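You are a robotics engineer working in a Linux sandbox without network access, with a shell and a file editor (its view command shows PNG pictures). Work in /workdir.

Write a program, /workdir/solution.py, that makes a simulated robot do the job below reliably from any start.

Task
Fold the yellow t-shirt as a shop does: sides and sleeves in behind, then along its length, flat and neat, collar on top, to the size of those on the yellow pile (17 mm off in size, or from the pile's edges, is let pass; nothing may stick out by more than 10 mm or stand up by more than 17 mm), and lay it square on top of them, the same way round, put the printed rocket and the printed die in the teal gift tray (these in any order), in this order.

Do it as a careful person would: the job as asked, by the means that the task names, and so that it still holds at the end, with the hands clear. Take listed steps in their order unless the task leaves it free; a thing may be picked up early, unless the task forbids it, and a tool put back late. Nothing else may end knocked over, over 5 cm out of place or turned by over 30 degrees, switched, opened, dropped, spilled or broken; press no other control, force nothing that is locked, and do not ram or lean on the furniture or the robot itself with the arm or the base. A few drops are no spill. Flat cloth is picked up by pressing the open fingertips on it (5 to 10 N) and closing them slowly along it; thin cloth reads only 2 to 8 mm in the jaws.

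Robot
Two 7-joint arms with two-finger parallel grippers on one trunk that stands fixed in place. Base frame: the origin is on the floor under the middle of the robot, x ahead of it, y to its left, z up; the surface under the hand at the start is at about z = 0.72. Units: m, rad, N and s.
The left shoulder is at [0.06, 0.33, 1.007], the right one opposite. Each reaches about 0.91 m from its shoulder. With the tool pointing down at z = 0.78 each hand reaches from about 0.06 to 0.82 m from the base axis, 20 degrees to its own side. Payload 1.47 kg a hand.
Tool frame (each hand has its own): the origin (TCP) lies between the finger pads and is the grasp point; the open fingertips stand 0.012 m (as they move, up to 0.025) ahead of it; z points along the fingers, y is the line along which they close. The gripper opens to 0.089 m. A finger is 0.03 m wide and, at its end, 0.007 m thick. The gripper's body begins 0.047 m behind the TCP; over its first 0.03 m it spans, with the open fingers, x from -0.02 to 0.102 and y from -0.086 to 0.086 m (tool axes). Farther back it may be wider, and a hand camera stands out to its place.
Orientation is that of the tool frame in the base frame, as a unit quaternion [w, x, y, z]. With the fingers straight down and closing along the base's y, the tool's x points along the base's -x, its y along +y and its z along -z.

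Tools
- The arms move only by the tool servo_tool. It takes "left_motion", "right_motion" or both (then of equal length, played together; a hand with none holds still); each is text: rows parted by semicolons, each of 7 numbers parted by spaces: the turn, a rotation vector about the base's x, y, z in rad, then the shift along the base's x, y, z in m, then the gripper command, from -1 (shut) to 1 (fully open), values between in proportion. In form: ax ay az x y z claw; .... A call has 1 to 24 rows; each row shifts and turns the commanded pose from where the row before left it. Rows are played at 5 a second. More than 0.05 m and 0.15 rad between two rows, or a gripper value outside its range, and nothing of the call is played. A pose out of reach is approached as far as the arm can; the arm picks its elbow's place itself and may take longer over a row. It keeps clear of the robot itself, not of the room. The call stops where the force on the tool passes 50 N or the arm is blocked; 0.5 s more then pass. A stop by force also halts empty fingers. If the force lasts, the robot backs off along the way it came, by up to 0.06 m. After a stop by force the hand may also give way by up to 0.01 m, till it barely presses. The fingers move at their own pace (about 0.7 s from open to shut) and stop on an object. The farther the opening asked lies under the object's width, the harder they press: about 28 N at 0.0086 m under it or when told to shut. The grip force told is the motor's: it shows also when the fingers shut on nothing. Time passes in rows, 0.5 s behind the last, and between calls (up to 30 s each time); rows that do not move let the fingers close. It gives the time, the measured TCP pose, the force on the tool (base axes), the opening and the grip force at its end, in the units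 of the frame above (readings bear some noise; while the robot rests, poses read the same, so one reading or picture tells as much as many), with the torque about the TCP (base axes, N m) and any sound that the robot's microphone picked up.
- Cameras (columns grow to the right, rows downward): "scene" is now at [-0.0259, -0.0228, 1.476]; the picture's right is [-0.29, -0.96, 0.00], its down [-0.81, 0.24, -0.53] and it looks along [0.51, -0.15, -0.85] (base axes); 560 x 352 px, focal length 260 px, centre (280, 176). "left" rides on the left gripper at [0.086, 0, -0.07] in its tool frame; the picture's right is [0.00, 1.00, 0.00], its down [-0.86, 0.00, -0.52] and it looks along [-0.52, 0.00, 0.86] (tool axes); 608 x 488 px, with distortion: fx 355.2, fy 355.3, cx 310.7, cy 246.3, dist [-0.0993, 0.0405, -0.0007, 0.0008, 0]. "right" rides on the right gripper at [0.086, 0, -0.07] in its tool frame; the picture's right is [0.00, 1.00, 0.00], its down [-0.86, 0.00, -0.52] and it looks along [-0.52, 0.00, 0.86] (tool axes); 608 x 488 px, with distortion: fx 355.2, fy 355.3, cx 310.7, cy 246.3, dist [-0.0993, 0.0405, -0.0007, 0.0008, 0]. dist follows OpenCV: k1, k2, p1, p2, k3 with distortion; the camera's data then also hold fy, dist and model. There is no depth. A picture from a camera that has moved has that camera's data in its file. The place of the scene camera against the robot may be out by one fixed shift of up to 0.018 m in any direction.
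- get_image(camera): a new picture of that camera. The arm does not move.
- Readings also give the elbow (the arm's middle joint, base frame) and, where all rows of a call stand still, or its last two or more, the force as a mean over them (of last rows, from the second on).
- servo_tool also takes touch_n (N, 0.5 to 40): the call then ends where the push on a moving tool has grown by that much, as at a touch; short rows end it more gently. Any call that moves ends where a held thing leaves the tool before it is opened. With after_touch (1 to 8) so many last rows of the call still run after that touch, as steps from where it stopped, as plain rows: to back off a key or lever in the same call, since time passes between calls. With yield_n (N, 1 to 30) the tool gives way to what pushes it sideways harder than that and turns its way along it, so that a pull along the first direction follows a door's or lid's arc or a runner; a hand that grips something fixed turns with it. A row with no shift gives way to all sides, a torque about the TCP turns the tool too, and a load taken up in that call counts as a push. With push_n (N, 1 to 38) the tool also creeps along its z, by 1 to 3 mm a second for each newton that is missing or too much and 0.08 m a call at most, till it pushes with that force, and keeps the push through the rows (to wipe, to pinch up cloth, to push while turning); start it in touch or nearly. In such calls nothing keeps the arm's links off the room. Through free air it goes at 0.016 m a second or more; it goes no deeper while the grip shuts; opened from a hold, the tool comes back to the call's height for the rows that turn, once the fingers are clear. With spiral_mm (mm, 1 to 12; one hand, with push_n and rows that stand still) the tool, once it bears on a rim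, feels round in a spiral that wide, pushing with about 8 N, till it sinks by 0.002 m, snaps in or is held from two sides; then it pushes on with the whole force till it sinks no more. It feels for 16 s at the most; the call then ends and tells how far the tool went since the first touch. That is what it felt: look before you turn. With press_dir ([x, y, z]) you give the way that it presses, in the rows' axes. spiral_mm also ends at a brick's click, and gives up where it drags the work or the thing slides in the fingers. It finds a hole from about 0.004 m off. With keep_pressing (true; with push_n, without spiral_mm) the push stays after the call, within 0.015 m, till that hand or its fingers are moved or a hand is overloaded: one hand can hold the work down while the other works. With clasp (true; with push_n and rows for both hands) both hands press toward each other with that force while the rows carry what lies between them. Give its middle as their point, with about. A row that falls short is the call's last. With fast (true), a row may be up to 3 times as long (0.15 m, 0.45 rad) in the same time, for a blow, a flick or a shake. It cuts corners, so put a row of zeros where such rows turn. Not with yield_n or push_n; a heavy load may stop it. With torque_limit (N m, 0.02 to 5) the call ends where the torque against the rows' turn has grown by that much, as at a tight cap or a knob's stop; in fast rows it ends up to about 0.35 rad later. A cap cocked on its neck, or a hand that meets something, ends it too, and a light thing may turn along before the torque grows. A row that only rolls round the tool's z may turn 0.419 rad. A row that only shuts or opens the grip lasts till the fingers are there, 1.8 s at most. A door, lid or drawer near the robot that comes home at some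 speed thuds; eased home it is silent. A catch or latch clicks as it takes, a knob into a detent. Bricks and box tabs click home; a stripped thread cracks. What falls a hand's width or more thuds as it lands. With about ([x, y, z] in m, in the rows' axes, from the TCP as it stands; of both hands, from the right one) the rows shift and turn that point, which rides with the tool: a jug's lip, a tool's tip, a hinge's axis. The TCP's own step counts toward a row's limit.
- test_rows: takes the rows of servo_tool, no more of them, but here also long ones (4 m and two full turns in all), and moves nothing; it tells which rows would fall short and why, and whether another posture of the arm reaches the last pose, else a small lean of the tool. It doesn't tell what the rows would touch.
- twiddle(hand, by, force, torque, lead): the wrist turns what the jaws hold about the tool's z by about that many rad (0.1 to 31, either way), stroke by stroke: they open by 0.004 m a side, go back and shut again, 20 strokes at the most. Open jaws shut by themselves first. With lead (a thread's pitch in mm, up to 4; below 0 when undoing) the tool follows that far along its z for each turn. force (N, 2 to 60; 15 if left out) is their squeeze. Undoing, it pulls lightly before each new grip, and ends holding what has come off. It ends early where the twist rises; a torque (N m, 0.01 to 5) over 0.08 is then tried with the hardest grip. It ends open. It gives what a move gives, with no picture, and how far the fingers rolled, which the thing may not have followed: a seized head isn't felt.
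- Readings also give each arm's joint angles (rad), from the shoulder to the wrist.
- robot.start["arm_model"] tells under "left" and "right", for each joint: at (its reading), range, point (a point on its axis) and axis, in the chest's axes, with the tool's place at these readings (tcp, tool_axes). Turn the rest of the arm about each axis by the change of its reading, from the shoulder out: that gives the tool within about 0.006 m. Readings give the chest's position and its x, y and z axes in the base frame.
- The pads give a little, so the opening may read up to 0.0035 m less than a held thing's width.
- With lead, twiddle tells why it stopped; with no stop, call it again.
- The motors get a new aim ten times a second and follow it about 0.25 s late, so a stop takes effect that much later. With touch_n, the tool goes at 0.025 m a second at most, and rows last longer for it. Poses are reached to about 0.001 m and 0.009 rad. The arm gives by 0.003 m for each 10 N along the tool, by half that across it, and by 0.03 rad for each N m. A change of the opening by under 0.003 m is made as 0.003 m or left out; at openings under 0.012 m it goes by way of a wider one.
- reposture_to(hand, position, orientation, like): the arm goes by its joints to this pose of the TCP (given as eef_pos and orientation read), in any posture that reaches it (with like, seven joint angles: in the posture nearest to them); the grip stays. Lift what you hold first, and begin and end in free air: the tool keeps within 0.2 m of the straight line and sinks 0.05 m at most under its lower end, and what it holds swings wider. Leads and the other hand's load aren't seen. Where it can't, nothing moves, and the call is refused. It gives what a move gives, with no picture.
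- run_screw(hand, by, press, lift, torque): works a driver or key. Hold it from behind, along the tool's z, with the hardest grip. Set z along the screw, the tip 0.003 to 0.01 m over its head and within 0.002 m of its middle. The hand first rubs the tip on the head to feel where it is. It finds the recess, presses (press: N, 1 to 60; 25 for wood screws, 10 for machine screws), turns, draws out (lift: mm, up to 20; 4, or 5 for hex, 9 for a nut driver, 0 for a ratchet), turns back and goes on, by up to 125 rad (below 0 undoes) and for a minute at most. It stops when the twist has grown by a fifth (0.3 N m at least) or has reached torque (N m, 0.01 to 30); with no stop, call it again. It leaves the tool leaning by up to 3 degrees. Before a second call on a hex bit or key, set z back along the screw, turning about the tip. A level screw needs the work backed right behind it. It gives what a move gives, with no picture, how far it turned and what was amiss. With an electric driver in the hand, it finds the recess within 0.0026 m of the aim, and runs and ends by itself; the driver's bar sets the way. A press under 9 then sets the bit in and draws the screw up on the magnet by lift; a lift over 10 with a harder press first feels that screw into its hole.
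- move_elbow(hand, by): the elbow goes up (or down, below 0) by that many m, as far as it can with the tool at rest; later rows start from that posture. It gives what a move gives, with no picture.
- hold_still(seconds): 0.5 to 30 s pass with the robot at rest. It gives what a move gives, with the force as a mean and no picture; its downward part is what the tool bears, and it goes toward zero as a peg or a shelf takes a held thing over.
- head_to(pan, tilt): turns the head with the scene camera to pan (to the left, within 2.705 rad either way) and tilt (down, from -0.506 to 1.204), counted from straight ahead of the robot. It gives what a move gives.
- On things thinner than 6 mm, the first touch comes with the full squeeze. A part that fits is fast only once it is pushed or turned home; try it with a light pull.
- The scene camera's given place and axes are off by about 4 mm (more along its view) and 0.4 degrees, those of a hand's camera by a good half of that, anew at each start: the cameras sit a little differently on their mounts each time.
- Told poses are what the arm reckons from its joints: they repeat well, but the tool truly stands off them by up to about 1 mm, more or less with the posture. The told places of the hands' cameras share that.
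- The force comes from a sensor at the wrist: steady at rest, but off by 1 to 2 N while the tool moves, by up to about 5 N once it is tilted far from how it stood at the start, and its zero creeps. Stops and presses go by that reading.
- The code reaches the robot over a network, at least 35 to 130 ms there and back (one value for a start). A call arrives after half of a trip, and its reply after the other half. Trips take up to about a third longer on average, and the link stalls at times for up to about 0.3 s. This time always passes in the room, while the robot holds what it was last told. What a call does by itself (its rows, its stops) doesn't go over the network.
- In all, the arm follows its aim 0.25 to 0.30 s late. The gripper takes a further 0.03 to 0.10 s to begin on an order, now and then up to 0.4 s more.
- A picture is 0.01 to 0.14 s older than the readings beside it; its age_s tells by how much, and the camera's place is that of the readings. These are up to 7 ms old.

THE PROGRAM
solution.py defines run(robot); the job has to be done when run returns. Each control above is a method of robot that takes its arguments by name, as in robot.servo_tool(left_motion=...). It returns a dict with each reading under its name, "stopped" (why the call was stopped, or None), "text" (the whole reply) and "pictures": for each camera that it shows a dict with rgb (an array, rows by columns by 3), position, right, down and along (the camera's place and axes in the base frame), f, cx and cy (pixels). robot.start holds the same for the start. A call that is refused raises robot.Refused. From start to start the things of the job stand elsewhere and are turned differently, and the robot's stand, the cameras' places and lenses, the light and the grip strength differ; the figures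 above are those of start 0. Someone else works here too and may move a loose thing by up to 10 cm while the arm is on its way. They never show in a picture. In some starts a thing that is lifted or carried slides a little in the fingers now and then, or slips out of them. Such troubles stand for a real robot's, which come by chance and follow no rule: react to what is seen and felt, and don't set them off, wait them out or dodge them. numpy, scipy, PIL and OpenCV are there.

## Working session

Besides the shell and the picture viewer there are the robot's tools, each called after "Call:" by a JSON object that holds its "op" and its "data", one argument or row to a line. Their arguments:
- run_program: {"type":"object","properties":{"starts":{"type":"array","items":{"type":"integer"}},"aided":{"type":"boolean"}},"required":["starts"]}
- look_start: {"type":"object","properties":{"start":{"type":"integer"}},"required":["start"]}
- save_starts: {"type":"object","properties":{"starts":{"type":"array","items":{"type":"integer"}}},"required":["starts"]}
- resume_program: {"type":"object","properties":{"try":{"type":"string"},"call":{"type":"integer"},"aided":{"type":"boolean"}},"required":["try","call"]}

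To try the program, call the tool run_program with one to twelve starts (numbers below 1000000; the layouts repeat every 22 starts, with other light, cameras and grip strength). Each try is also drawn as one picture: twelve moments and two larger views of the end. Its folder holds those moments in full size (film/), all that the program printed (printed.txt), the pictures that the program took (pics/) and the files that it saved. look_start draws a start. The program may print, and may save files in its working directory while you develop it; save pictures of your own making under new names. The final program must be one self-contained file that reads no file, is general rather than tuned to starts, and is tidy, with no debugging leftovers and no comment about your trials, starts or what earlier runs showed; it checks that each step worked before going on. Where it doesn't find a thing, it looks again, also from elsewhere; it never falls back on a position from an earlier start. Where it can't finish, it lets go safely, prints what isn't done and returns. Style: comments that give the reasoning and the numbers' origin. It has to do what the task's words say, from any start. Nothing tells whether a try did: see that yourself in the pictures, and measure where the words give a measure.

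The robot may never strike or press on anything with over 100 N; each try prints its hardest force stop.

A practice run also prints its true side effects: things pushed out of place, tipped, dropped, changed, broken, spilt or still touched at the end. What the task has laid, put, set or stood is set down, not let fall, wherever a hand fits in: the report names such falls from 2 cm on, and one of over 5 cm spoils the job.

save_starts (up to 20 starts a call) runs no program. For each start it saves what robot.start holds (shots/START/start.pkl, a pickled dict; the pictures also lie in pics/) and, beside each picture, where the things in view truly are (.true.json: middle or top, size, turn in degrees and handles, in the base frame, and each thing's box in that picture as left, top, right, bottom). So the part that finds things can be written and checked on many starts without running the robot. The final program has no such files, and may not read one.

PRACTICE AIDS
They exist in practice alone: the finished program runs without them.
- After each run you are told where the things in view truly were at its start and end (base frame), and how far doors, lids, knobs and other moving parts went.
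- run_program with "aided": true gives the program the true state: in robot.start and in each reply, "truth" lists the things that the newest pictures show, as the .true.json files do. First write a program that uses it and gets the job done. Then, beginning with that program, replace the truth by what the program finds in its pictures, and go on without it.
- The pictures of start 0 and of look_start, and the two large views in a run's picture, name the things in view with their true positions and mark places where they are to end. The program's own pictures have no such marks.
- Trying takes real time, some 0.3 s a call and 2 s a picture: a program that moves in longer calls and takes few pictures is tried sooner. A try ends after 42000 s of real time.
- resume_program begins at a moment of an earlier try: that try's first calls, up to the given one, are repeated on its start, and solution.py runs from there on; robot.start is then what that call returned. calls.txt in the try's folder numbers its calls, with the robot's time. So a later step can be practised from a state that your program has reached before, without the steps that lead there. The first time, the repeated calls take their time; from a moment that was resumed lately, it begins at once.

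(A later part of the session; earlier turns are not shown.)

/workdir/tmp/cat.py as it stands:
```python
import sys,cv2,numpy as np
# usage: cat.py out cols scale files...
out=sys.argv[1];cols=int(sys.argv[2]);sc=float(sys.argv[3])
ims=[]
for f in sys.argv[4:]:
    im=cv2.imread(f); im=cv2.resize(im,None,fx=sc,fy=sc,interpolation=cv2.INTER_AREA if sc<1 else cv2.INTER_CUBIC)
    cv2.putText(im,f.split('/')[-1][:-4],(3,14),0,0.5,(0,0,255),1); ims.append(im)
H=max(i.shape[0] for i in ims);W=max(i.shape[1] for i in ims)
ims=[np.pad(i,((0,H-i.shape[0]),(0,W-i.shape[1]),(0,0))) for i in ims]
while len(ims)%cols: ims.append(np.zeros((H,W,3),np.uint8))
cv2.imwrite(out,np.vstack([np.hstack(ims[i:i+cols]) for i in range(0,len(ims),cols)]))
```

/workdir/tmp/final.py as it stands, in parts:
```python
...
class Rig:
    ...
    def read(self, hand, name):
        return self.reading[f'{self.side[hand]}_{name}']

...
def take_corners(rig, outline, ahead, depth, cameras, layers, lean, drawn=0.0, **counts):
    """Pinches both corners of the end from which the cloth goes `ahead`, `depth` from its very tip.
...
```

```bash
cd /workdir; cat tmp/pk.py; ls runs/026_start281/*.png | xargs -n1 basename | tr '\n' ' '; echo; ls runs/026_start272/*.png | xargs -n1 basename | tr '\n' ' '; cat src/b_vision.py
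```

```text
"""pk.py OUT PATTERN INDEX cols dirs... : metric, aligned top views of the INDEXth picture matching PATTERN"""
import sys, glob, json, re, numpy as np, cv2
sys.path.insert(0,'/workdir/tmp')
exec(open('/workdir/src/a_rig.py').read()); exec(open('/workdir/src/b_vision.py').read())
out, pat, idx, cols = sys.argv[1], sys.argv[2], int(sys.argv[3]), int(sys.argv[4])
tiles=[]
for d in sys.argv[5:]:
    fs=sorted(glob.glob(d+'/p*'+pat+'.png'))
    if not fs or len(fs)<=idx: continue
    f=fs[idx]; shot=json.load(open(f[:-4]+'.json')); shot['rgb']=cv2.imread(f)[:,:,::-1]
    for k in ('position','right','down','along'): shot[k]=np.array(shot[k])*(1,shot['mirror'],1)
    h=0.009 if 'folded' in pat else 0.054
    o=yellow_outline(shot,shot['position'][:2],h,0.3)
    way=vec(0,1) if idx==0 and 'lay' not in pat else vec(1,0)
    mark=print_of(shot,o,h)
    m,a,L,W=box_of(o,way)
    if 'pile' in pat.split('-')[-1] and mark is not None: m,a,L,W=box_of(o,mark-m)
    s=np.arange(-.15,.15,.0008); t=np.arange(-.13,.13,.0008)
    g=m+a*(-s)[:,None,None]+left_of(a)*(-t)[None,:,None]
    im=cv2.remap(shot['rgb'],to_pixels(shot,g,h),None,cv2.INTER_LINEAR)[:,:,::-1].copy()
    im=np.clip(im*1.25,0,255).astype(np.uint8)
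    st=int(d.split('start')[-1])
    cv2.putText(im,'%d L%d %.0fx%.0f'%(st,st%22,L*1e3,W*1e3)+('' if mark is None else ' p%.0f'%((mark-m)@left_of(a)*1e3)),(3,14),0,.5,(0,0,255),1)
    tiles.append(im)
while len(tiles)%cols: tiles.append(tiles[0]*0)
cv2.imwrite(out,np.vstack([np.hstack(tiles[i:i+cols]) for i in range(0,len(tiles),cols)]))
film.png p01_turn_over.png p02_turn_over.png p03_turn_over.png p04_turn_over.png p05_turn_over-take_fold_line.png p06_turn_over-take_fold_line.png p07_fold_second_side.png p08_fold_in_length.png p09_fold_in_length.png p10_fold_in_length.png p11_onto_pile-see_folded.png p12_onto_pile-see_pile.png p13_onto_pile-see_folded.png p14_onto_pile-see_pile.png p15_onto_pile-slide_pile-see_pile.png p16_onto_pile-slide_pile-see_pile.png p17_onto_pile-lay_on_pile-see_folded.png p18_onto_pile-lay_on_pile.png p19_onto_pile-lay_on_pile.png p20_onto_pile-tidy-centre_on_pile-see_pile.png p21_onto_pile-tidy-centre_on_pile-see_pile.png p22_onto_pile-see_pile.png p23_onto_pile-slide_pile-see_pile.png p24_onto_pile-slide_pile-see_pile.png p25_onto_pile-slide_pile-see_pile.png p26_onto_pile-slide_pile-see_pile.png p27_onto_pile-slide_pile-see_pile.png p28_fill_tray-find.png p29_fill_tray-find.png p30_fill_tray-find.png p31_fill_tray-put_in_tray.png p32_fill_tray-put_in_tray.png p33_fill_tray-find.png p34_fill_tray-find.png p35_fill_tray-find.png p36_fill_tray-put_in_tray.png p37_fill_tray-put_in_tray.png p38_fill_tray-find.png p39_fill_tray-find.png p40_fill_tray-find.png 
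film.png p01_turn_over.png p02_turn_over.png p03_turn_over.png p04_turn_over.png p05_turn_over-take_fold_line.png p06_turn_over-take_fold_line.png p07_fold_second_side.png p08_fold_in_length.png p09_fold_in_length.png p10_fold_in_length.png p11_onto_pile-see_folded.png p12_onto_pile-see_pile.png p13_onto_pile-see_folded.png p14_onto_pile-see_pile.png p15_onto_pile-slide_pile-see_pile.png p16_onto_pile-slide_pile-see_pile.png p17_onto_pile-lay_on_pile-see_folded.png p18_onto_pile-lay_on_pile.png p19_onto_pile-see_pile.png p20_onto_pile-lay_on_pile-see_folded.png p21_onto_pile-lay_on_pile.png p22_onto_pile-see_pile.png p23_onto_pile-lay_on_pile-see_folded.png p24_onto_pile-lay_on_pile.png p25_onto_pile-lay_on_pile.png p26_onto_pile-tidy-centre_on_pile-see_pile.png p27_onto_pile-tidy-centre_on_pile-see_pile.png p28_onto_pile-see_pile.png p29_onto_pile-slide_pile-see_pile.png p30_onto_pile-slide_pile-see_pile.png p31_onto_pile-slide_pile-see_pile.png p32_fill_tray-find.png p33_fill_tray-find.png p34_fill_tray-find.png p35_fill_tray-put_in_tray.png p36_fill_tray-put_in_tray.png p37_fill_tray-find.png p38_fill_tray-find.png p39_fill_tray-find.png p40_fill_tray-put_in_tray.png p41_fill_tray-put_in_tray.png p42_fill_tray-find.png p43_fill_tray-find.png p44_fill_tray-find.png 
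# ----------------------------------------------------------------------------------- seeing

def camera_matrix(shot):
    return np.array([[shot['f'], 0, shot['cx']], [0, shot.get('fy', shot['f']), shot['cy']], [0, 0, 1]], float)


def to_table(shot, pixels, height):
    """Where the rays of these pixels meet the level plane at that height."""
    rays = cv2.undistortPoints(np.asarray(pixels, float).reshape(-1, 1, 2), camera_matrix(shot),
                               vec(*shot['dist']))[:, 0]
    rays = rays[:, :1] * shot['right'] + rays[:, 1:] * shot['down'] + shot['along']
    drop = TABLE_Z + height - shot['position'][2]
    return shot['position'][:2] + rays[:, :2] * drop / np.minimum(rays[:, 2:], -1e-3)


def to_pixels(shot, xy, height):
    """The pixels of points at that height; those far outside the lens's field land at -1."""
    offset = np.concatenate([xy, np.full_like(xy[..., :1], TABLE_Z + height)], -1) - shot['position']
    depth = np.maximum(offset @ shot['along'], 1e-3)
    x, y = offset @ shot['right'] / depth, offset @ shot['down'] / depth
    k1, k2, p1, p2, k3 = shot['dist']
    r2 = np.minimum(x * x + y * y, 2.0)
    radial = 1 + k1 * r2 + k2 * r2 ** 2 + k3 * r2 ** 3
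    x, y = (x * radial + 2 * p1 * x * y + p2 * (r2 + 2 * x * x),
            y * radial + p1 * (r2 + 2 * y * y) + 2 * p2 * x * y)
    matrix = camera_matrix(shot)
    pixels = np.stack([matrix[0, 0] * x + matrix[0, 2], matrix[1, 1] * y + matrix[1, 2]], -1)
    return np.where(r2[..., None] < 2.0, pixels, -1).astype(np.float32)


def colours(shot):
    """Masks by colour. The grey table gives the white balance; ratios make them blind to shade."""
    if 'colours' not in shot:
        rgb = cv2.GaussianBlur(shot['rgb'].astype(np.float32), (0, 0), 0.8) + 3
        greyish = (rgb.min(2) > 0.65 * rgb.max(2)) & (rgb.min(2) > 45)
        if greyish.mean() > 0.03:
            grey = np.median(rgb[greyish], axis=0)
            rgb *= grey.mean() / grey
        r, g, b = np.moveaxis(rgb, 2, 0)
        # The shirts have blue/green near 0.27 and wood near 0.5. Halfway to grey, 0.6, is where
        # a blurred edge truly lies, so the wider test counts next to the narrow one.
        warm = (g > 0.6 * r) & (g < 1.05 * r) & (r > 35)
        sure = cv2.morphologyEx((warm & (b < 0.42 * g)).astype(np.uint8), cv2.MORPH_OPEN, np.ones((3, 3)))
        masks = {'yellow': warm & (b < 0.6 * g) & (cv2.dilate(sure, np.ones((7, 7))) > 0),
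                 'print': (b > 0.95 * r) & (b > 1.08 * g),
                 'rocket': (r > 1.9 * g) & (r > 1.9 * b) & (r > 25),
                 'die': (b > 1.28 * r) & (b > 1.2 * g) & (b > 25),
                 'tray': (g > 1.3 * r) & (b > 1.2 * r) & (b < 1.2 * g) & (g > 20),
                 'grey': rgb.min(2) > 0.75 * rgb.max(2)}
        shot['colours'] = {name: mask.astype(np.uint8) for name, mask in masks.items()}
    return shot['colours']


def contours_of(mask, least=20):
    found = cv2.findContours(mask, cv2.RETR_EXTERNAL, cv2.CHAIN_APPROX_NONE)[0]
    return [contour[:, 0] for contour in found if len(contour) >= least]


def clear_of_fingers(shot):
    """The part of a hand camera's picture in which the wide open fingers never stand."""
    rows, columns = shot['rgb'].shape[:2]
    finger = vec((.20, .59), (.32, .59), (.35, .74), (.27, 1), (0, 1), (0, .87), (.11, .79))
    fingers = [(corners * (columns, rows)).astype(np.int32) for corners in (finger, (1.02, 0) + finger * (-1, 1))]
    return cv2.fillPoly(np.ones((rows, columns), np.uint8), fingers, 0)


def area_of(outline):
    return cv2.contourArea(outline.astype(np.float32))


def depth_inside(outline, xy):
    """How far the point lies inside the outline; below 0 outside."""
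    return cv2.pointPolygonTest(outline.astype(np.float32), (float(xy[0]), float(xy[1])), True)


def yellow_outline(shot, near, height, within=0.08):
    """The outline, on the table, of the yellow thing at that place."""
    outlines = [to_table(shot, contour, height) for contour in contours_of(colours(shot)['yellow'], 150)]
    best = max(outlines, key=lambda outline: depth_inside(outline, near), default=None)
    if best is None or depth_inside(best, near) < -within:
        raise Trouble('no yellow cloth is seen where it should lie')
    return best


def yellow_area(shot, middle, way, length, width):
    """How much of this patch of the table shows yellow."""
    steps = np.linspace(-0.5, 0.5, 61)
    points = middle + steps[:, None, None] * way * length + steps[None, :, None] * left_of(way) * width
    yellow = colours(shot)['yellow'].astype(np.float32)
    return length * width * float(cv2.remap(yellow, to_pixels(shot, points, 0.002), None, cv2.INTER_LINEAR).mean())


def lies_there(shot, colour, outline, height, around):
    """Whether, within 0.1 of that place, a thing still fills its outline and no more. Left out are
    the lower part of the picture, where the fingers are, and 12 mm on either side of the outline."""
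    steps = np.linspace(-0.1, 0.1, 21)
    points = around + np.stack(np.meshgrid(steps, steps), -1).reshape(-1, 2)
    rows, columns = shot['rgb'].shape[:2]
    wrong = []
    for point, (column, row) in zip(points, to_pixels(shot, points, height).astype(int)):
        depth = depth_inside(outline, point)
        if abs(depth) > 0.012 and 0 < column < columns and 0 < row < 0.55 * rows:
            wrong.append(colours(shot)['grey' if depth > 0 else colour][row, column] > 0)
    return sum(wrong) <= 0.12 * len(wrong)


def yellow_map(shots, height, cell=0.002):
    """The outlines of all that is yellow within the arms' reach, put together from several pictures."""
    corner = vec(0.12, -0.9)
    grid = np.stack(np.meshgrid(np.arange(corner[0], 1.02, cell), np.arange(corner[1], 0.9, cell)), -1)
    votes = np.zeros(grid.shape[:2], np.float32)
    for shot in shots:
        pixels = to_pixels(shot, grid, height)
        seen = cv2.remap(clear_of_fingers(shot), pixels, None, cv2.INTER_NEAREST)
        yellow = cv2.remap(colours(shot)['yellow'].astype(np.float32), pixels, None, cv2.INTER_LINEAR)
        # The steeper a view, the less the height of a thing shifts its outline.
        slant = np.linalg.norm(grid - shot['position'][:2], axis=-1)
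        votes += seen * (yellow - 0.5) * np.exp(-(slant / 0.2) ** 2)
    mask = cv2.morphologyEx((votes > 0).astype(np.uint8), cv2.MORPH_OPEN, np.ones((3, 3)))
    return [corner + contour * cell for contour in contours_of(mask, 100)]


def near_edge(shots, limit):
    """The x of the table's near edge: the farthest step in brightness, short of `limit`, that runs
    all across. The table's own shading changes by under 3 % in 8 mm; its edge by 25 % or more."""
    x, y = np.arange(0.14, limit, 0.002), np.arange(-0.35, 0.351, 0.01)
    edges = []
    for slant in (-0.03, 0, 0.03):
        grid = np.stack(np.broadcast_arrays(x[None] + slant * y[:, None], y[:, None]), -1)
        lanes = []
        for shot in shots:
            pixels = to_pixels(shot, grid, 0)
            seen = cv2.remap(clear_of_fingers(shot), pixels, None, cv2.INTER_NEAREST) > 0
            light = np.log(cv2.remap(shot['rgb'].astype(np.float32), pixels, None, cv2.INTER_LINEAR) + 8)
            lanes.append(np.where(seen[:, 4:] & seen[:, :-4], abs(light[:, 4:] - light[:, :-4]).mean(2), np.nan))
        lanes = np.ma.masked_invalid(np.concatenate(lanes))
        edges += list(x[2:-2][(lanes.count(0) > 25) & (np.ma.median(lanes, 0).filled(0) > 0.15)])
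    return float(max(edges, default=limit))


def span(outline, way, at, half=0.005):
    """How far the outline goes back and forth along `way`, in the lane `at` to the left of it."""
    lane = outline[abs(outline @ left_of(way) - at) <= half] @ way
    if len(lane) < 2:
        raise Trouble('the cloth has not the shape that it should have')
    return float(lane.min()), float(lane.max())


def box_of(outline, way):
    """The least rectangle round the outline: middle, the axis nearest `way`, length, width."""
    angle = np.radians(cv2.minAreaRect((outline * 1000).astype(np.float32))[2])
    axis = max((unit(angle + i * PI / 2) for i in range(4)), key=lambda axis: axis @ way)
    s, t = outline @ axis, outline @ left_of(axis)
    middle = axis * (s.min() + s.max()) / 2 + left_of(axis) * (t.min() + t.max()) / 2
    return middle, axis, float(np.ptp(s)), float(np.ptp(t))


def shift_onto(points, outline, guess):
    """The shift that lays the points on the outline, and how far off they stay on average."""
    for _ in range(30):
        gaps = outline[None] - (points + guess)[:, None]
        nearest = gaps[np.arange(len(points)), np.linalg.norm(gaps, axis=2).argmin(1)]
        guess = guess + 1.5 * nearest.mean(0)
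    return guess, float(np.linalg.norm(nearest, axis=1).mean())


def rectangle(middle, axis, length, width):
    corners = [middle + axis * length * i / 2 + left_of(axis) * width * j / 2
               for i, j in ((1, 1), (-1, 1), (-1, -1), (1, -1), (1, 1))]
    return np.concatenate([np.linspace(a, b, 20, endpoint=False) for a, b in zip(corners, corners[1:])])


class FlatShirt:
    """The spread shirt. `axis` is its middle line, away from the robot, at `middle` to the left."""

    def __init__(self, outline):
        def lopsidedness(angle):
            axis = unit(angle)
            s, t = outline @ axis, outline @ left_of(axis)
            mirrored = np.stack([s, 2 * centre @ left_of(axis) - t], 1)[::4]
            gaps = np.linalg.norm(mirrored[:, None] - np.stack([s, t], 1)[None], axis=2)
            return float(gaps.min(1).mean())

        moments = cv2.moments((outline * 1000).astype(np.float32))
        centre = vec(moments['m10'], moments['m01']) / moments['m00'] / 1000
        angle = min(np.radians(np.arange(-45, 46, 3)), key=lopsidedness)
        angle = min(angle + np.radians(np.arange(-2, 2.1, 0.25)), key=lopsidedness)
        self.outline, self.centre = outline, centre
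        self.axis = unit(angle)
        self.inward = left_of(self.axis)
        self.middle = centre @ self.inward
        # The sleeves, where the shirt is widest, are nearer to the collar than to the hem.
        sleeve = outline[np.argmax(abs(outline @ self.inward - self.middle))]
        self.collar_far = bool((sleeve - centre) @ self.axis > 0)


class Pile:
    """A folded shirt or a pile of them from above; `collar` points from its fold to its collar."""

    def __init__(self, middle, collar, length=0.0, width=0.0, mark=None):
        self.middle, self.collar, self.length, self.width, self.mark = middle, collar, length, width, mark


def print_of(shot, outline, height):
    """The middle of the print on a folded shirt, or None."""
    inside = np.zeros_like(colours(shot)['print'])
    cv2.fillPoly(inside, [np.round(to_pixels(shot, outline, height)).astype(np.int32)], 1)
    rows, columns = np.nonzero(cv2.erode(inside, np.ones((9, 9))) & colours(shot)['print'])
    return to_table(shot, np.stack([columns, rows], 1), height + 0.005).mean(0) if len(rows) >= 100 else None


# Height, and least and greatest area as seen from above, with room for slanting views.
THINGS = {'rocket': (0.062, 0.0003, 0.004), 'die': (0.028, 0.0004, 0.003), 'tray': (0.03, 0.008, 0.035)}


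def sightings(shot, name):
    """The outlines of what has that thing's colour and size and stands on the table or in the tray."""
    height, least, greatest = THINGS[name]
    masks = colours(shot)
    mask = cv2.morphologyEx(masks[name], cv2.MORPH_CLOSE, np.ones((3, 3)))
    clear = cv2.erode(clear_of_fingers(shot), np.ones((5, 5)), borderValue=0)
    found = []
    for contour in contours_of(mask):
        hull = cv2.fillPoly(np.zeros_like(mask), [cv2.convexHull(contour)], 1)
        rim = contours_of(hull, 1)[0]
        ring = cv2.dilate(hull, np.ones((15, 15))) > cv2.dilate(hull, np.ones((7, 7)))
        # Glare can leave only the die's edges blue; like the tray, it is as large as its hull.
        outline = to_table(shot, contour if name == 'rocket' else rim, height / 2)
        x, y = outline.mean(0)
        if (least < area_of(to_table(shot, rim, height / 2)) < greatest and 0.15 < x < 1.0 and abs(y) < 0.7
                and clear[rim[:, 1], rim[:, 0]].mean() > 0.8 and (masks['grey'] | masks['tray'])[ring].mean() > 0.55):
            found.append(outline)
    return found


def best_sighting(shots, name):
    """The thing as seen from most nearly above it, or None."""
    seen = [(norm(outline.mean(0) - shot['position'][:2]), outline)
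            for shot in shots for outline in sightings(shot, name)]
    return min(seen, key=lambda pair: pair[0])[1] if seen else None
```

```bash
cd /workdir; d=runs/026_start281; python3 tmp/cat.py tmp/a.png 4 0.75 $d/p07* $d/p08* $d/p09* $d/p10* $d/p11* $d/p17* $d/p18* $d/p19* $d/p20* $d/p21* $d/p22* $d/p27*
```

```text
Traceback (most recent call last):
  File "/workdir/tmp/cat.py", line 6, in <module>
    im=cv2.imread(f); im=cv2.resize(im,None,fx=sc,fy=sc,interpolation=cv2.INTER_AREA if sc<1 else cv2.INTER_CUBIC)
                         ~~~~~~~~~~^^^^^^^^^^^^^^^^^^^^^^^^^^^^^^^^^^^^^^^^^^^^^^^^^^^^^^^^^^^^^^^^^^^^^^^^^^^^^^^
cv2.error: OpenCV(4.12.0) /io/opencv/modules/imgproc/src/resize.cpp:4208: error: (-215:Assertion failed) !ssize.empty() in function 'resize'
```

View /workdir/tmp/a.png

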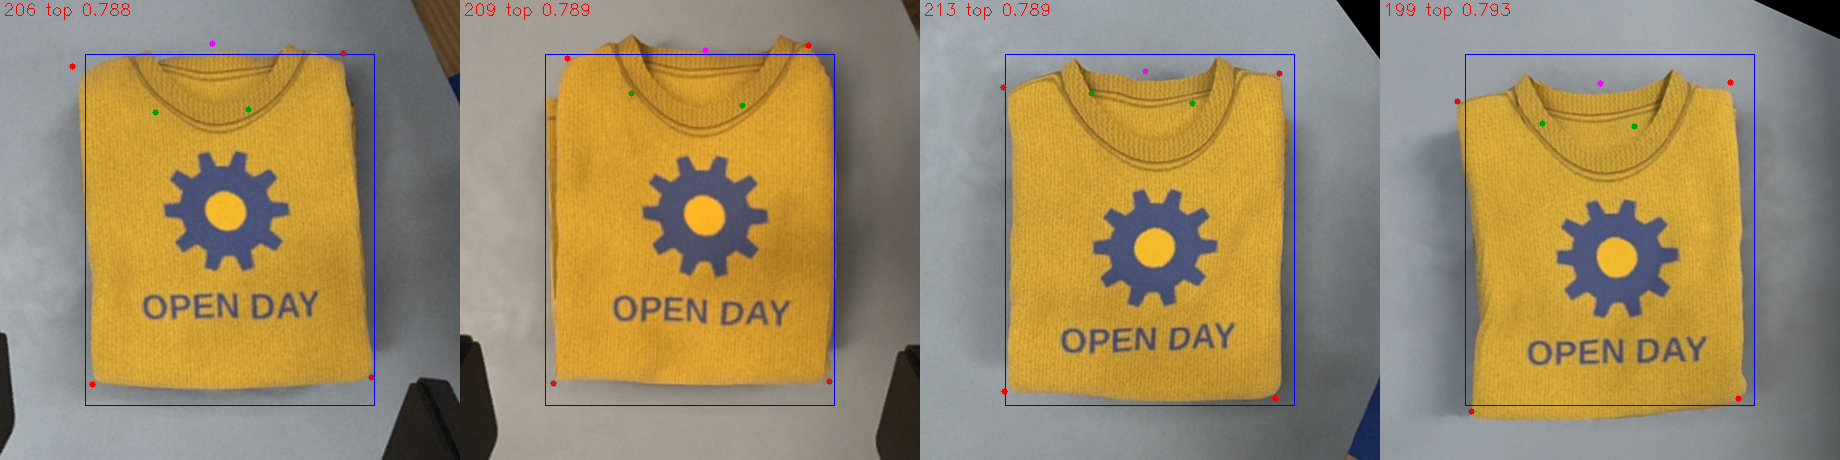

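```bash
cd /workdir; d=runs/026_start281; python3 tmp/cat.py tmp/a.png 4 0.75 $d/p07*g $d/p08*g $d/p09*g $d/p10*g $d/p11*g $d/p17*g $d/p18*g $d/p19*g $d/p20*g $d/p21*g $d/p22*g $d/p27*g
```

```text
(no output)
```

View /workdir/tmp/a.png

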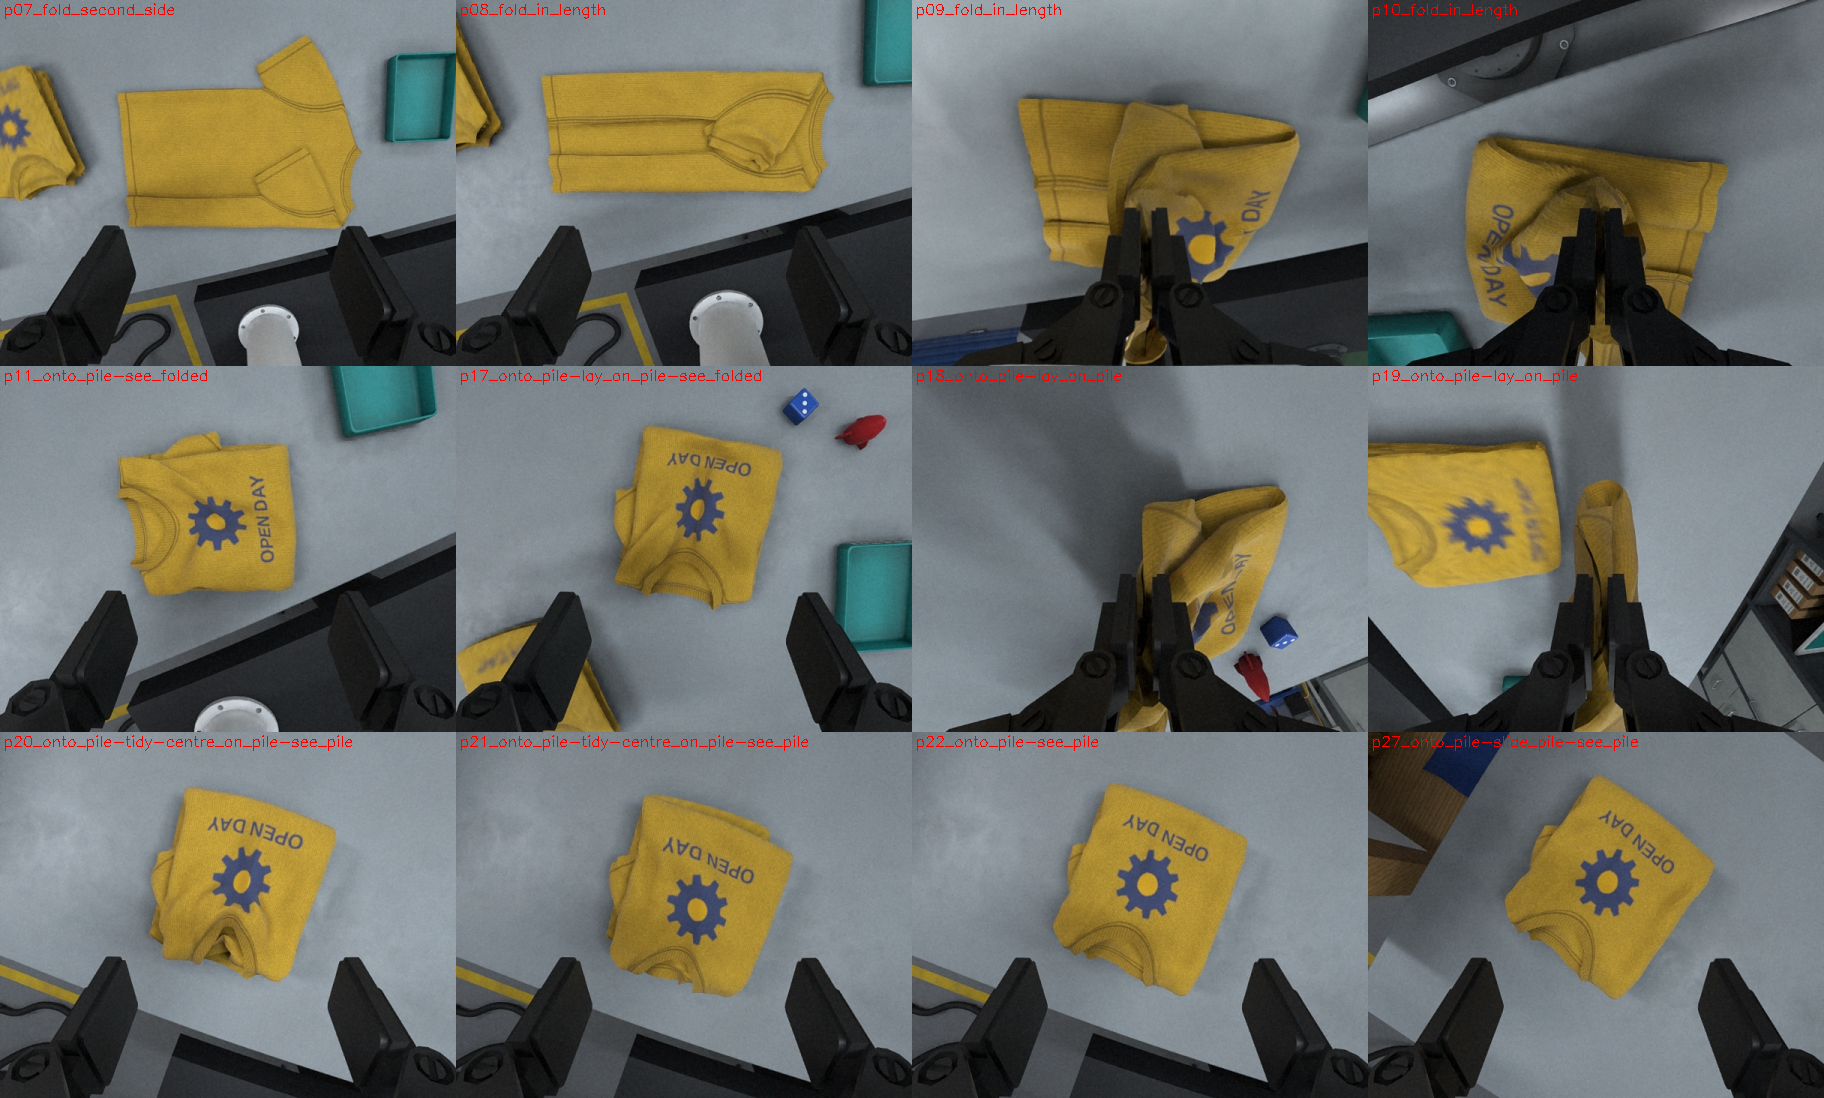

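```bash
cd /workdir; fs=""; for d in runs/026_start{281,266,268,270,273,284} runs/023_start{246,251}; do fs="$fs $(ls $d/p*fold_in_length.png | head -2) $(ls $d/p*onto_pile-see_folded.png | head -1)"; done; python3 tmp/cat.py tmp/a.png 6 0.52 $fs; cat tmp/slv.py | head -40
```

```text
"""slv.py runs: sleeve tips (truth) through the steps, in the shirt's own frame (from the neck toward the centre)"""
import sys,glob,json,numpy as np
for run in sys.argv[1:]:
  for d in sorted(glob.glob(f'/workdir/runs/{run}_start*')):
    s=int(d.split('start')[-1])
    if s%22 not in (2,3,4,6,9,10,16,17,20): continue
    fs=sorted(glob.glob(d+'/p*.json')); out=[]
    for key,i in (('fold_in_length',0),('fold_in_length',1),('see_folded',0),('see_folded',2)):
        g=[f for f in fs if key in f]
        if len(g)<=i: continue
        j=json.load(open(g[i])); t=[t for t in j['truth'] or [] if t['name']=='yellow t-shirt']
        if not t: continue
        t=t[0]; m=np.array([1,j['mirror']]); oc=np.array(t['own_corners']); n=np.array(t['neck'][:2])*m
        if key=='fold_in_length':
            if i==0: w=oc[:2,:2].mean(0)*m-n; w/=np.linalg.norm(w); C=np.array(t['corners'])[:,:2]*m; mid=C.mean(0); R=np.stack([w,[-w[1],w[0]]],1); n0=n
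            q=(oc[2:,:2]*m-(n0 if i==0 else oc[:2,:2].mean(0)*m))@R*1e3; q[:,1]=(oc[2:,:2]*m-mid)@R[:,1]*1e3
        else:
            C=np.array(t['corners'])[:,:2]*m; k=np.argsort(np.linalg.norm(C-n,axis=1)); w=C[k[2:]].mean(0)-C[k[:2]].mean(0); w/=np.linalg.norm(w); R2=np.stack([w,[w[1],-w[0]]],1)
            q=(oc[2:,:2]*m-n)@R2*1e3; q[:,1]=(oc[2:,:2]*m-C.mean(0))@R2[:,1]*1e3
        out.append('2:(%4.0f %4.0f z%3.0f) 1:(%4.0f %4.0f z%3.0f)'%(*q[0],1e3*(oc[2,2]-.72),*q[1],1e3*(oc[3,2]-.72)))
    print(run,'%3d'%s,' | '.join(out))
```

View /workdir/tmp/a.png

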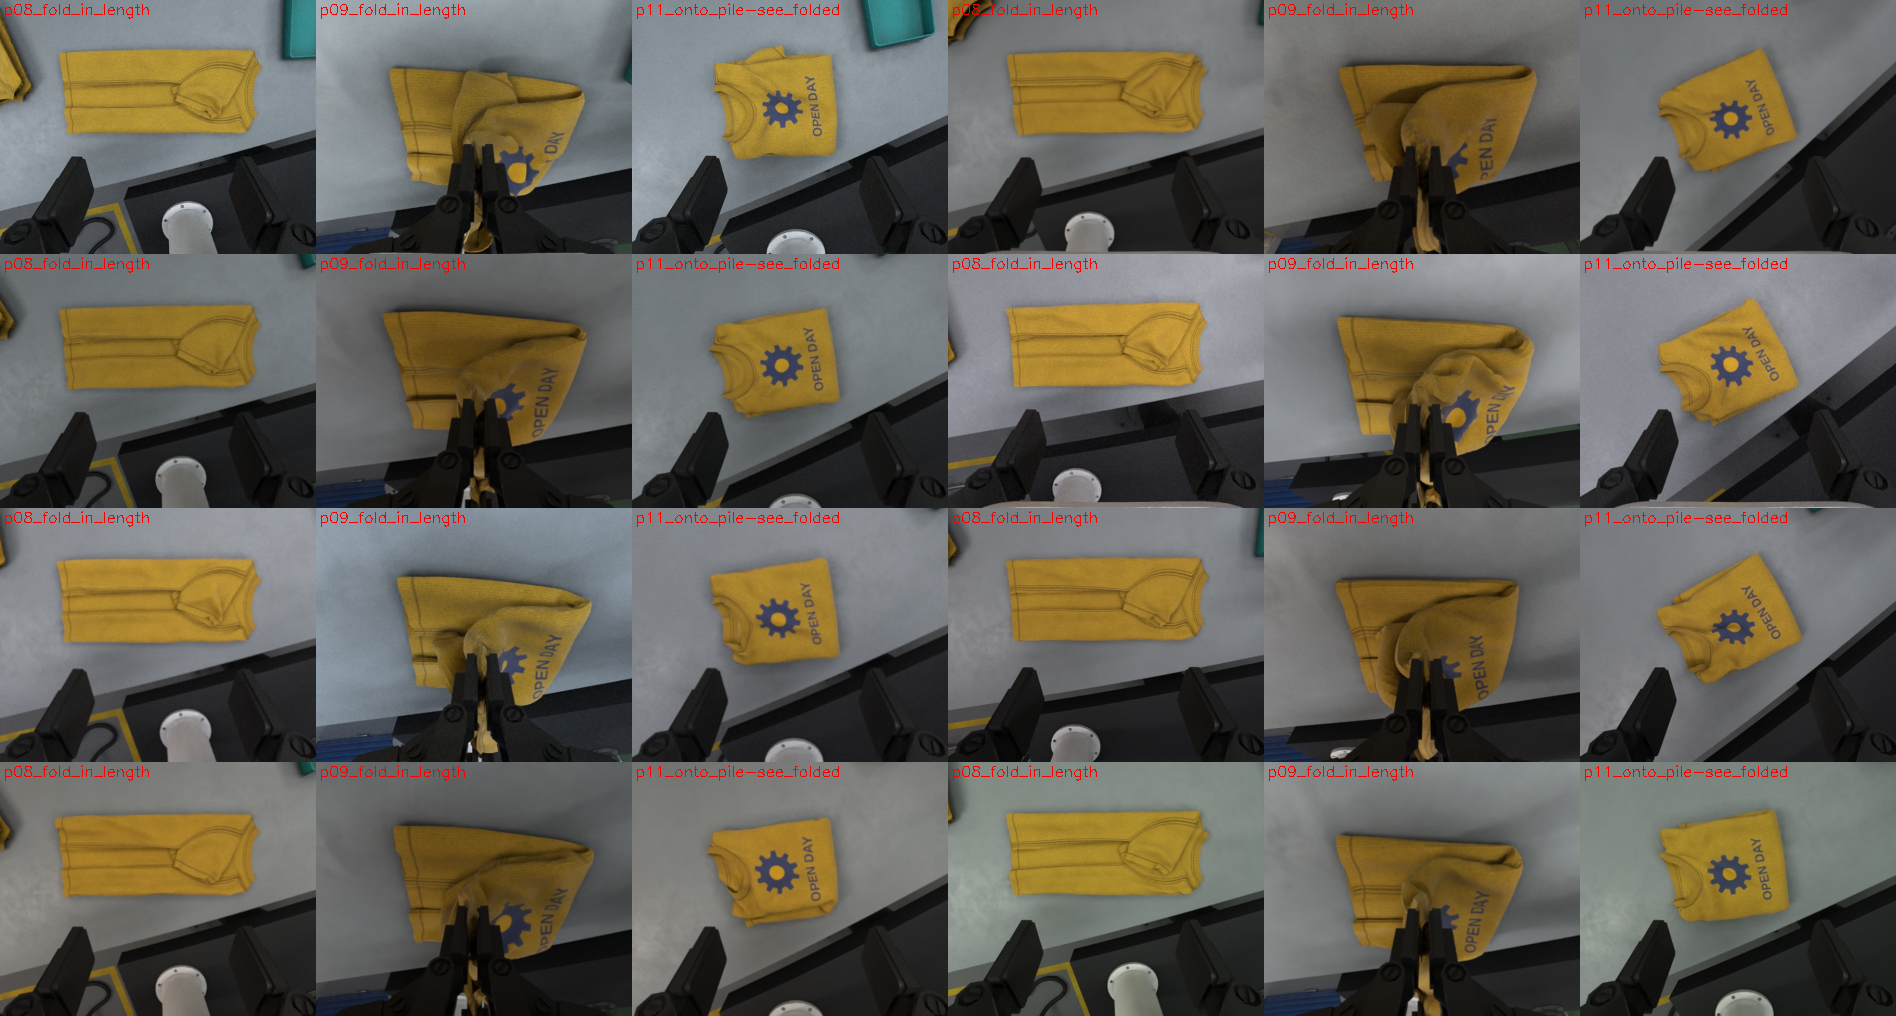

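```bash
cd /workdir; cat > tmp/o3.py <<'E'
import re,sys,glob
for d in sorted(glob.glob('runs/02[0136]_start*')):
    s=int(d.split('start')[-1])
    if s%22 not in (2,3,4,6,9,10,16,17,20): continue
    L=open(d+'/log.txt').read().split('\n'); out=[]
    for i,l in enumerate(L):
        if 'fold_in_length.take_corners.pinch' in l and 'n=' in l:
            m=re.search(r'^\s+(\w) \[(.*?)\] F=\[(.*?)\] o=(\S+)',L[i+1])
            if m and float(m.group(4))<0.012: out.append('%s %.1f'%(m.group(1),float(m.group(4))*1e3))
        if 'fold_in_length.carry' in l and 'n=' in l:
            out.append('c('+','.join('%.1f'%(1e3*float(re.search(r'o=(\S+)',L[i+k]).group(1))) for k in (1,2))+')')
    print(d[5:],s%22,' '.join(out))
E
python3 tmp/o3.py; sed -n '/p08_/,/p11_/p' runs/026_start281/log.txt | cut -c1-170
```

```text
020_start201 3 i 6.7 i 4.8 o 4.8 o 3.3 c(4.8,3.3) c(4.8,3.3) c(4.8,3.3)
020_start202 4 i 6.4 i 4.8 o 4.8 o 4.5 c(4.8,4.5) c(4.8,4.5) c(4.8,4.5)
020_start207 9 i 5.3 i 4.8 o 4.0 o 3.6 c(4.8,3.6) c(4.8,3.6) c(4.8,3.6)
020_start208 10 i 6.8 i 5.9 o 5.2 o 4.9 c(5.9,4.9) c(5.9,4.9) c(5.9,4.9)
020_start214 16 i 5.9 i 4.3 o 4.3 o 3.9 c(4.3,3.9) c(4.3,3.9) c(4.3,3.9)
020_start218 20 i 6.3 i 5.9 o 3.5 o 3.5 c(5.9,3.5) c(5.9,3.5) c(5.9,3.5)
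021_start222 2 i 6.0 i 4.8 o 3.7 o 3.7 c(4.8,3.7) c(4.8,3.7) c(4.8,3.7)
021_start223 3 i 6.0 i 4.7 o 4.4 o 3.9 c(4.7,3.9) c(4.7,3.9) c(4.7,3.9)
021_start224 4 i 6.0 i 5.2 o 3.9 o 3.6 c(5.2,3.6) c(5.2,3.6) c(5.2,3.6)
021_start226 6 i 6.5 i 5.6 o 5.3 o 4.3 c(5.6,4.3) c(5.6,4.3) c(4.3,4.3)
021_start229 9 i 5.6 i 5.3 o 4.7 o 4.0 c(4.7,4.0) c(4.7,4.0) c(4.7,4.0)
021_start230 10 i 5.9 i 4.8 o 4.0 o 4.0 c(4.8,4.0) c(4.8,4.0) c(4.8,4.0)
021_start236 16 i 4.3 i 4.0 o 4.0 o 4.0 c(4.0,4.0) c(4.0,4.0) c(4.0,4.0)
021_start240 20 i 6.0 i 5.2 o 3.6 o 3.6 c(5.2,3.6) c(5.2,3.6) c(5.2,3.6)
023_start237 17 i 5.6 i 5.2 o 4.4 o 4.0 c(4.8,4.0) c(4.8,4.0) c(5.2,3.6)
023_start246 4 i 5.9 i 5.7 o 3.5 o 3.2 c(5.1,3.2) c(5.1,3.2) c(5.7,3.2)
023_start251 9 i 6.3 i 5.9 o 4.0 o 4.0 c(5.9,4.0) c(5.9,4.0) c(6.3,4.0)
026_start266 2 i 8.3 i 6.8 o 4.0 o 4.0 c(6.5,4.0) c(6.5,4.0) c(6.5,4.0)
026_start268 4 i 6.8 i 6.0 o 5.6 o 3.2 c(6.0,3.2) c(6.0,3.2) c(6.0,3.2)
026_start270 6 i 6.7 i 6.1 o 3.5 o 3.2 c(6.1,3.2) c(5.1,3.2) c(5.1,3.2)
026_start273 9 i 6.5 i 5.3 o 4.7 o 4.3 c(5.3,4.3) c(5.3,4.3) c(5.3,4.3)
026_start281 17 i 4.8 i 4.4 o 3.6 o 3.6 c(4.4,3.6) c(4.4,3.6) c(4.8,3.6)
026_start284 20 i 6.4 i 4.8 o 4.4 o 4.4 c(4.8,4.4) c(4.8,4.4) c(4.8,4.4)
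PIC p08_fold_in_length
 80.9 REPOSTURE fold_in_length.look.untwist.reposture_to right [-0.002 -0.225 -0.     2.295  0.     1.089 -0.002] -> [0.003, -0.223, -0.01, 2.295, 0.007, 1.08, -0.01] Non
 87.0 1732 fold_in_length.take_corners.travel n=24
      i [ 0.407  0.026  0.147  3.393  0.018 -0.093] F=[0.3, -0.4, -0.2] o=0.058 q=0.3 0.0 0.4 2.3 0.1 0.8 0.9 T=[0.06, 0.05, 0.01]
      o [ 0.232 -0.256  0.153  0.03  -0.082 -0.153] F=[0.2, -0.2, -0.1] o=0.0609 q=0.4 -0.9 0.1 2.9 0.0 1.2 -2.7 T=[0.04, 0.05, 0.0]
 88.5 1736 fold_in_length.take_corners.travel n=2
      i [ 0.402  0.001  0.141  3.415  0.027 -0.091] F=[0.5, -0.4, 0.0] o=0.0609 q=0.3 0.1 0.4 2.2 0.0 0.8 1.0 T=[0.06, 0.08, 0.01]
      o [ 0.223 -0.251  0.14   0.27  -0.134 -0.178] F=[0.5, -0.4, -0.3] o=0.0565 q=0.5 -0.8 0.1 2.9 -0.0 1.2 -2.9 T=[0.06, 0.09, 0.0]
 89.5 1739 fold_in_length.take_corners.hover.travel n=2
      i [ 0.403  0.001  0.14   3.409  0.024 -0.102] F=[0.3, -0.3, -0.1] o=0.0609 q=0.3 0.1 0.4 2.2 0.0 0.7 1.0 T=[0.06, 0.04, 0.01]
 91.1 1743 fold_in_length.take_corners.hover n=5
      i [ 0.403 -0.099  0.053  3.413  0.029 -0.097] F=[0.3, -0.3, 0.1] o=0.0609 q=0.5 0.5 0.4 2.0 -0.2 0.6 1.3 T=[0.05, 0.05, 0.01]
 92.1 1754 fold_in_length.take_corners.pinch n=2
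      i [ 0.403 -0.099  0.004  3.413  0.029 -0.097] F=[0.3, -0.5, 0.1] o=0.0611 q=0.6 0.6 0.3 2.0 -0.3 0.5 1.3 T=[0.09, 0.04, 0.01]
 93.8 1813 fold_in_length.take_corners.pinch n=3
      i [ 0.403 -0.099 -0.     3.415  0.026 -0.087] F=[-1.9, -3.4, 9.9] o=0.0611 q=0.6 0.6 0.3 2.0 -0.3 0.5 1.3 T=[-0.3, 0.21, 0.0]
 95.8 1888 fold_in_length.take_corners.pinch n=7
      i [ 0.411 -0.128  0.004  3.411  0.03  -0.105] F=[0.3, -0.4, 5.2] o=0.0048 q=0.6 0.6 0.3 1.9 -0.3 0.5 1.4 T=[0.08, 0.05, -0.02]
 97.1 1936 fold_in_length.take_corners.pinch n=2
      i [ 0.41  -0.127  0.025  3.411  0.028 -0.099] F=[0.5, -0.1, -0.2] o=0.0044 q=0.6 0.6 0.3 1.9 -0.3 0.6 1.3 T=[0.03, 0.07, 0.0]
 98.1 1975 fold_in_length.take_corners n=2
      i [ 0.41  -0.128  0.021  3.407 -0.207 -0.149] F=[0.1, 0.5, 0.3] o=0.0044 q=0.4 0.7 0.5 1.8 -0.1 0.8 1.1 T=[-0.07, -0.01, 0.01]
 99.2 2016 fold_in_length.take_corners.hover.travel n=2
      o [ 0.262 -0.24   0.14   0.265 -0.026 -0.121] F=[0.3, -0.2, 0.0] o=0.0565 q=0.4 -0.8 0.1 2.9 -0.0 1.1 -2.9 T=[0.04, 0.06, 0.0]
100.7 2070 fold_in_length.take_corners.hover n=5
      o [ 0.262 -0.139  0.054  0.275  0.02  -0.098] F=[0.1, 0.0, 0.1] o=0.0565 q=0.5 -0.3 0.3 2.9 -0.0 0.6 -2.6 T=[0.0, 0.02, -0.01]
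101.7 2107 fold_in_length.take_corners.pinch n=2
      o [ 0.263 -0.14   0.003  0.265  0.029 -0.099] F=[-0.1, 0.0, 0.3] o=0.0565 q=0.5 -0.0 0.3 2.9 -0.2 0.4 -2.4 T=[-0.01, -0.02, -0.01]
102.9 2158 fold_in_length.take_corners.pinch n=3
      o [ 0.263 -0.138 -0.     0.273  0.026 -0.089] F=[-5.5, -1.0, 11.9] o=0.0584 q=0.5 -0.0 0.3 2.9 -0.2 0.3 -2.4 T=[-0.26, 0.31, -0.1]
105.1 2269 fold_in_length.take_corners.pinch n=7
      o [ 0.272 -0.164  0.005  0.267  0.038 -0.09 ] F=[-0.1, -0.9, 4.5] o=0.0036 q=0.4 -0.1 0.3 2.9 -0.2 0.3 -2.5 T=[-0.05, -0.1, 0.0]
106.1 2316 fold_in_length.take_corners.pinch n=2
      o [ 0.27  -0.167  0.027  0.267  0.029 -0.097] F=[0.1, 0.0, -0.2] o=0.0036 q=0.5 -0.2 0.3 2.9 -0.1 0.4 -2.6 T=[0.02, 0.01, 0.01]
108.3 2417 fold_in_length.carry n=8
      i [ 0.369  0.008  0.169  3.411 -0.169 -0.035] F=[0.0, 0.5, -0.1] o=0.0044 q=0.3 0.1 0.4 2.1 0.1 1.1 0.9 T=[-0.06, 0.0, 0.01]
      o [ 0.223 -0.033  0.17   0.261  0.118  0.026] F=[-0.3, 0.6, -0.3] o=0.0036 q=0.7 -0.5 0.4 2.7 0.1 0.9 -2.4 T=[-0.07, -0.08, -0.01]
110.5 2538 fold_in_length.carry n=7
      i [ 0.415 -0.186  0.099  3.438 -0.144 -0.027] F=[0.0, 0.2, 0.0] o=0.0044 q=0.6 0.8 0.4 1.4 -0.2 1.1 1.3 T=[-0.01, 0.0, 0.01]
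      o [ 0.27  -0.231  0.099  0.292 -0.108 -0.064] F=[0.4, -0.2, -0.2] o=0.0036 q=0.5 -0.5 -0.1 2.9 -0.1 0.9 -2.9 T=[0.04, 0.05, 0.03]
PIC p09_fold_in_length
PIC p10_fold_in_length
112.7 2658 fold_in_length.carry n=5
      i [ 0.451 -0.269  0.025  3.439  0.015 -0.03 ] F=[0.1, -0.2, 0.7] o=0.0048 q=0.9 1.1 0.3 0.9 -0.3 1.1 1.4 T=[0.0, 0.05, 0.01]
      o [ 0.306 -0.315  0.026  0.299 -0.131  0.305] F=[-0.6, -0.1, -0.6] o=0.0036 q=1.1 -0.8 -1.6 2.8 -0.8 0.8 -3.1 T=[-0.05, -0.1, 0.08]
114.5 2726 fold_in_length.let_go n=6
      i [ 0.468 -0.331  0.044  3.439  0.143 -0.234] F=[0.8, -1.0, -0.3] o=0.05 q=0.9 1.2 0.3 0.9 -0.3 0.9 1.4 T=[0.17, 0.1, 0.05]
      o [ 0.323 -0.377  0.04   0.299 -0.131  0.303] F=[-0.2, 0.1, -0.8] o=0.0504 q=1.0 -1.1 -1.6 2.7 -1.0 1.1 -3.1 T=[-0.06, -0.01, 0.04]
115.5 2741 fold_in_length.let_go.rise n=2
      i [ 0.467 -0.331  0.127  3.438  0.153 -0.251] F=[0.3, -0.8, -1.3] o=0.05 q=0.9 1.0 0.3 0.9 -0.3 1.0 1.4 T=[0.17, 0.07, 0.03]
      o [ 0.323 -0.376  0.13   0.297 -0.124  0.3  ] F=[-0.5, 0.2, -1.0] o=0.0504 q=1.0 -1.3 -1.3 2.6 -0.8 1.5 -3.0 T=[-0.07, -0.06, 0.05]
120.8 2756 onto_pile.see_folded.look.travel n=24
      i [ 0.46   0.331  0.22   3.14  -0.002  0.006] F=[-0.4, -0.2, -0.1] o=0.05 q=-0.1 -0.2 0.1 2.3 0.0 1.1 -0.0 T=[0.03, -0.06, 0.01]
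      o [ 0.323 -0.214  0.24  -2.712  0.348  0.162] F=[-0.6, 1.1, 0.0] o=0.0871 q=0.5 -1.1 -0.1 2.9 -0.1 0.9 0.0 T=[-0.14, -0.1, -0.06]
PIC p11_onto_pile-see_folded
```

```bash
cd /workdir; d=runs/026_start281; ls $d/film; python3 tmp/cat.py tmp/a.png 2 1.5 $d/p08*g $d/p09*g runs/026_start284/p08*g runs/026_start284/p09*g
```

```text
00_0s.png
01_25s.png
02_46s.png
03_72s.png
04_98s.png
05_121s.png
06_156s.png
07_186s.png
08_235s.png
09_292s.png
10_344s.png
11_420s.png
```

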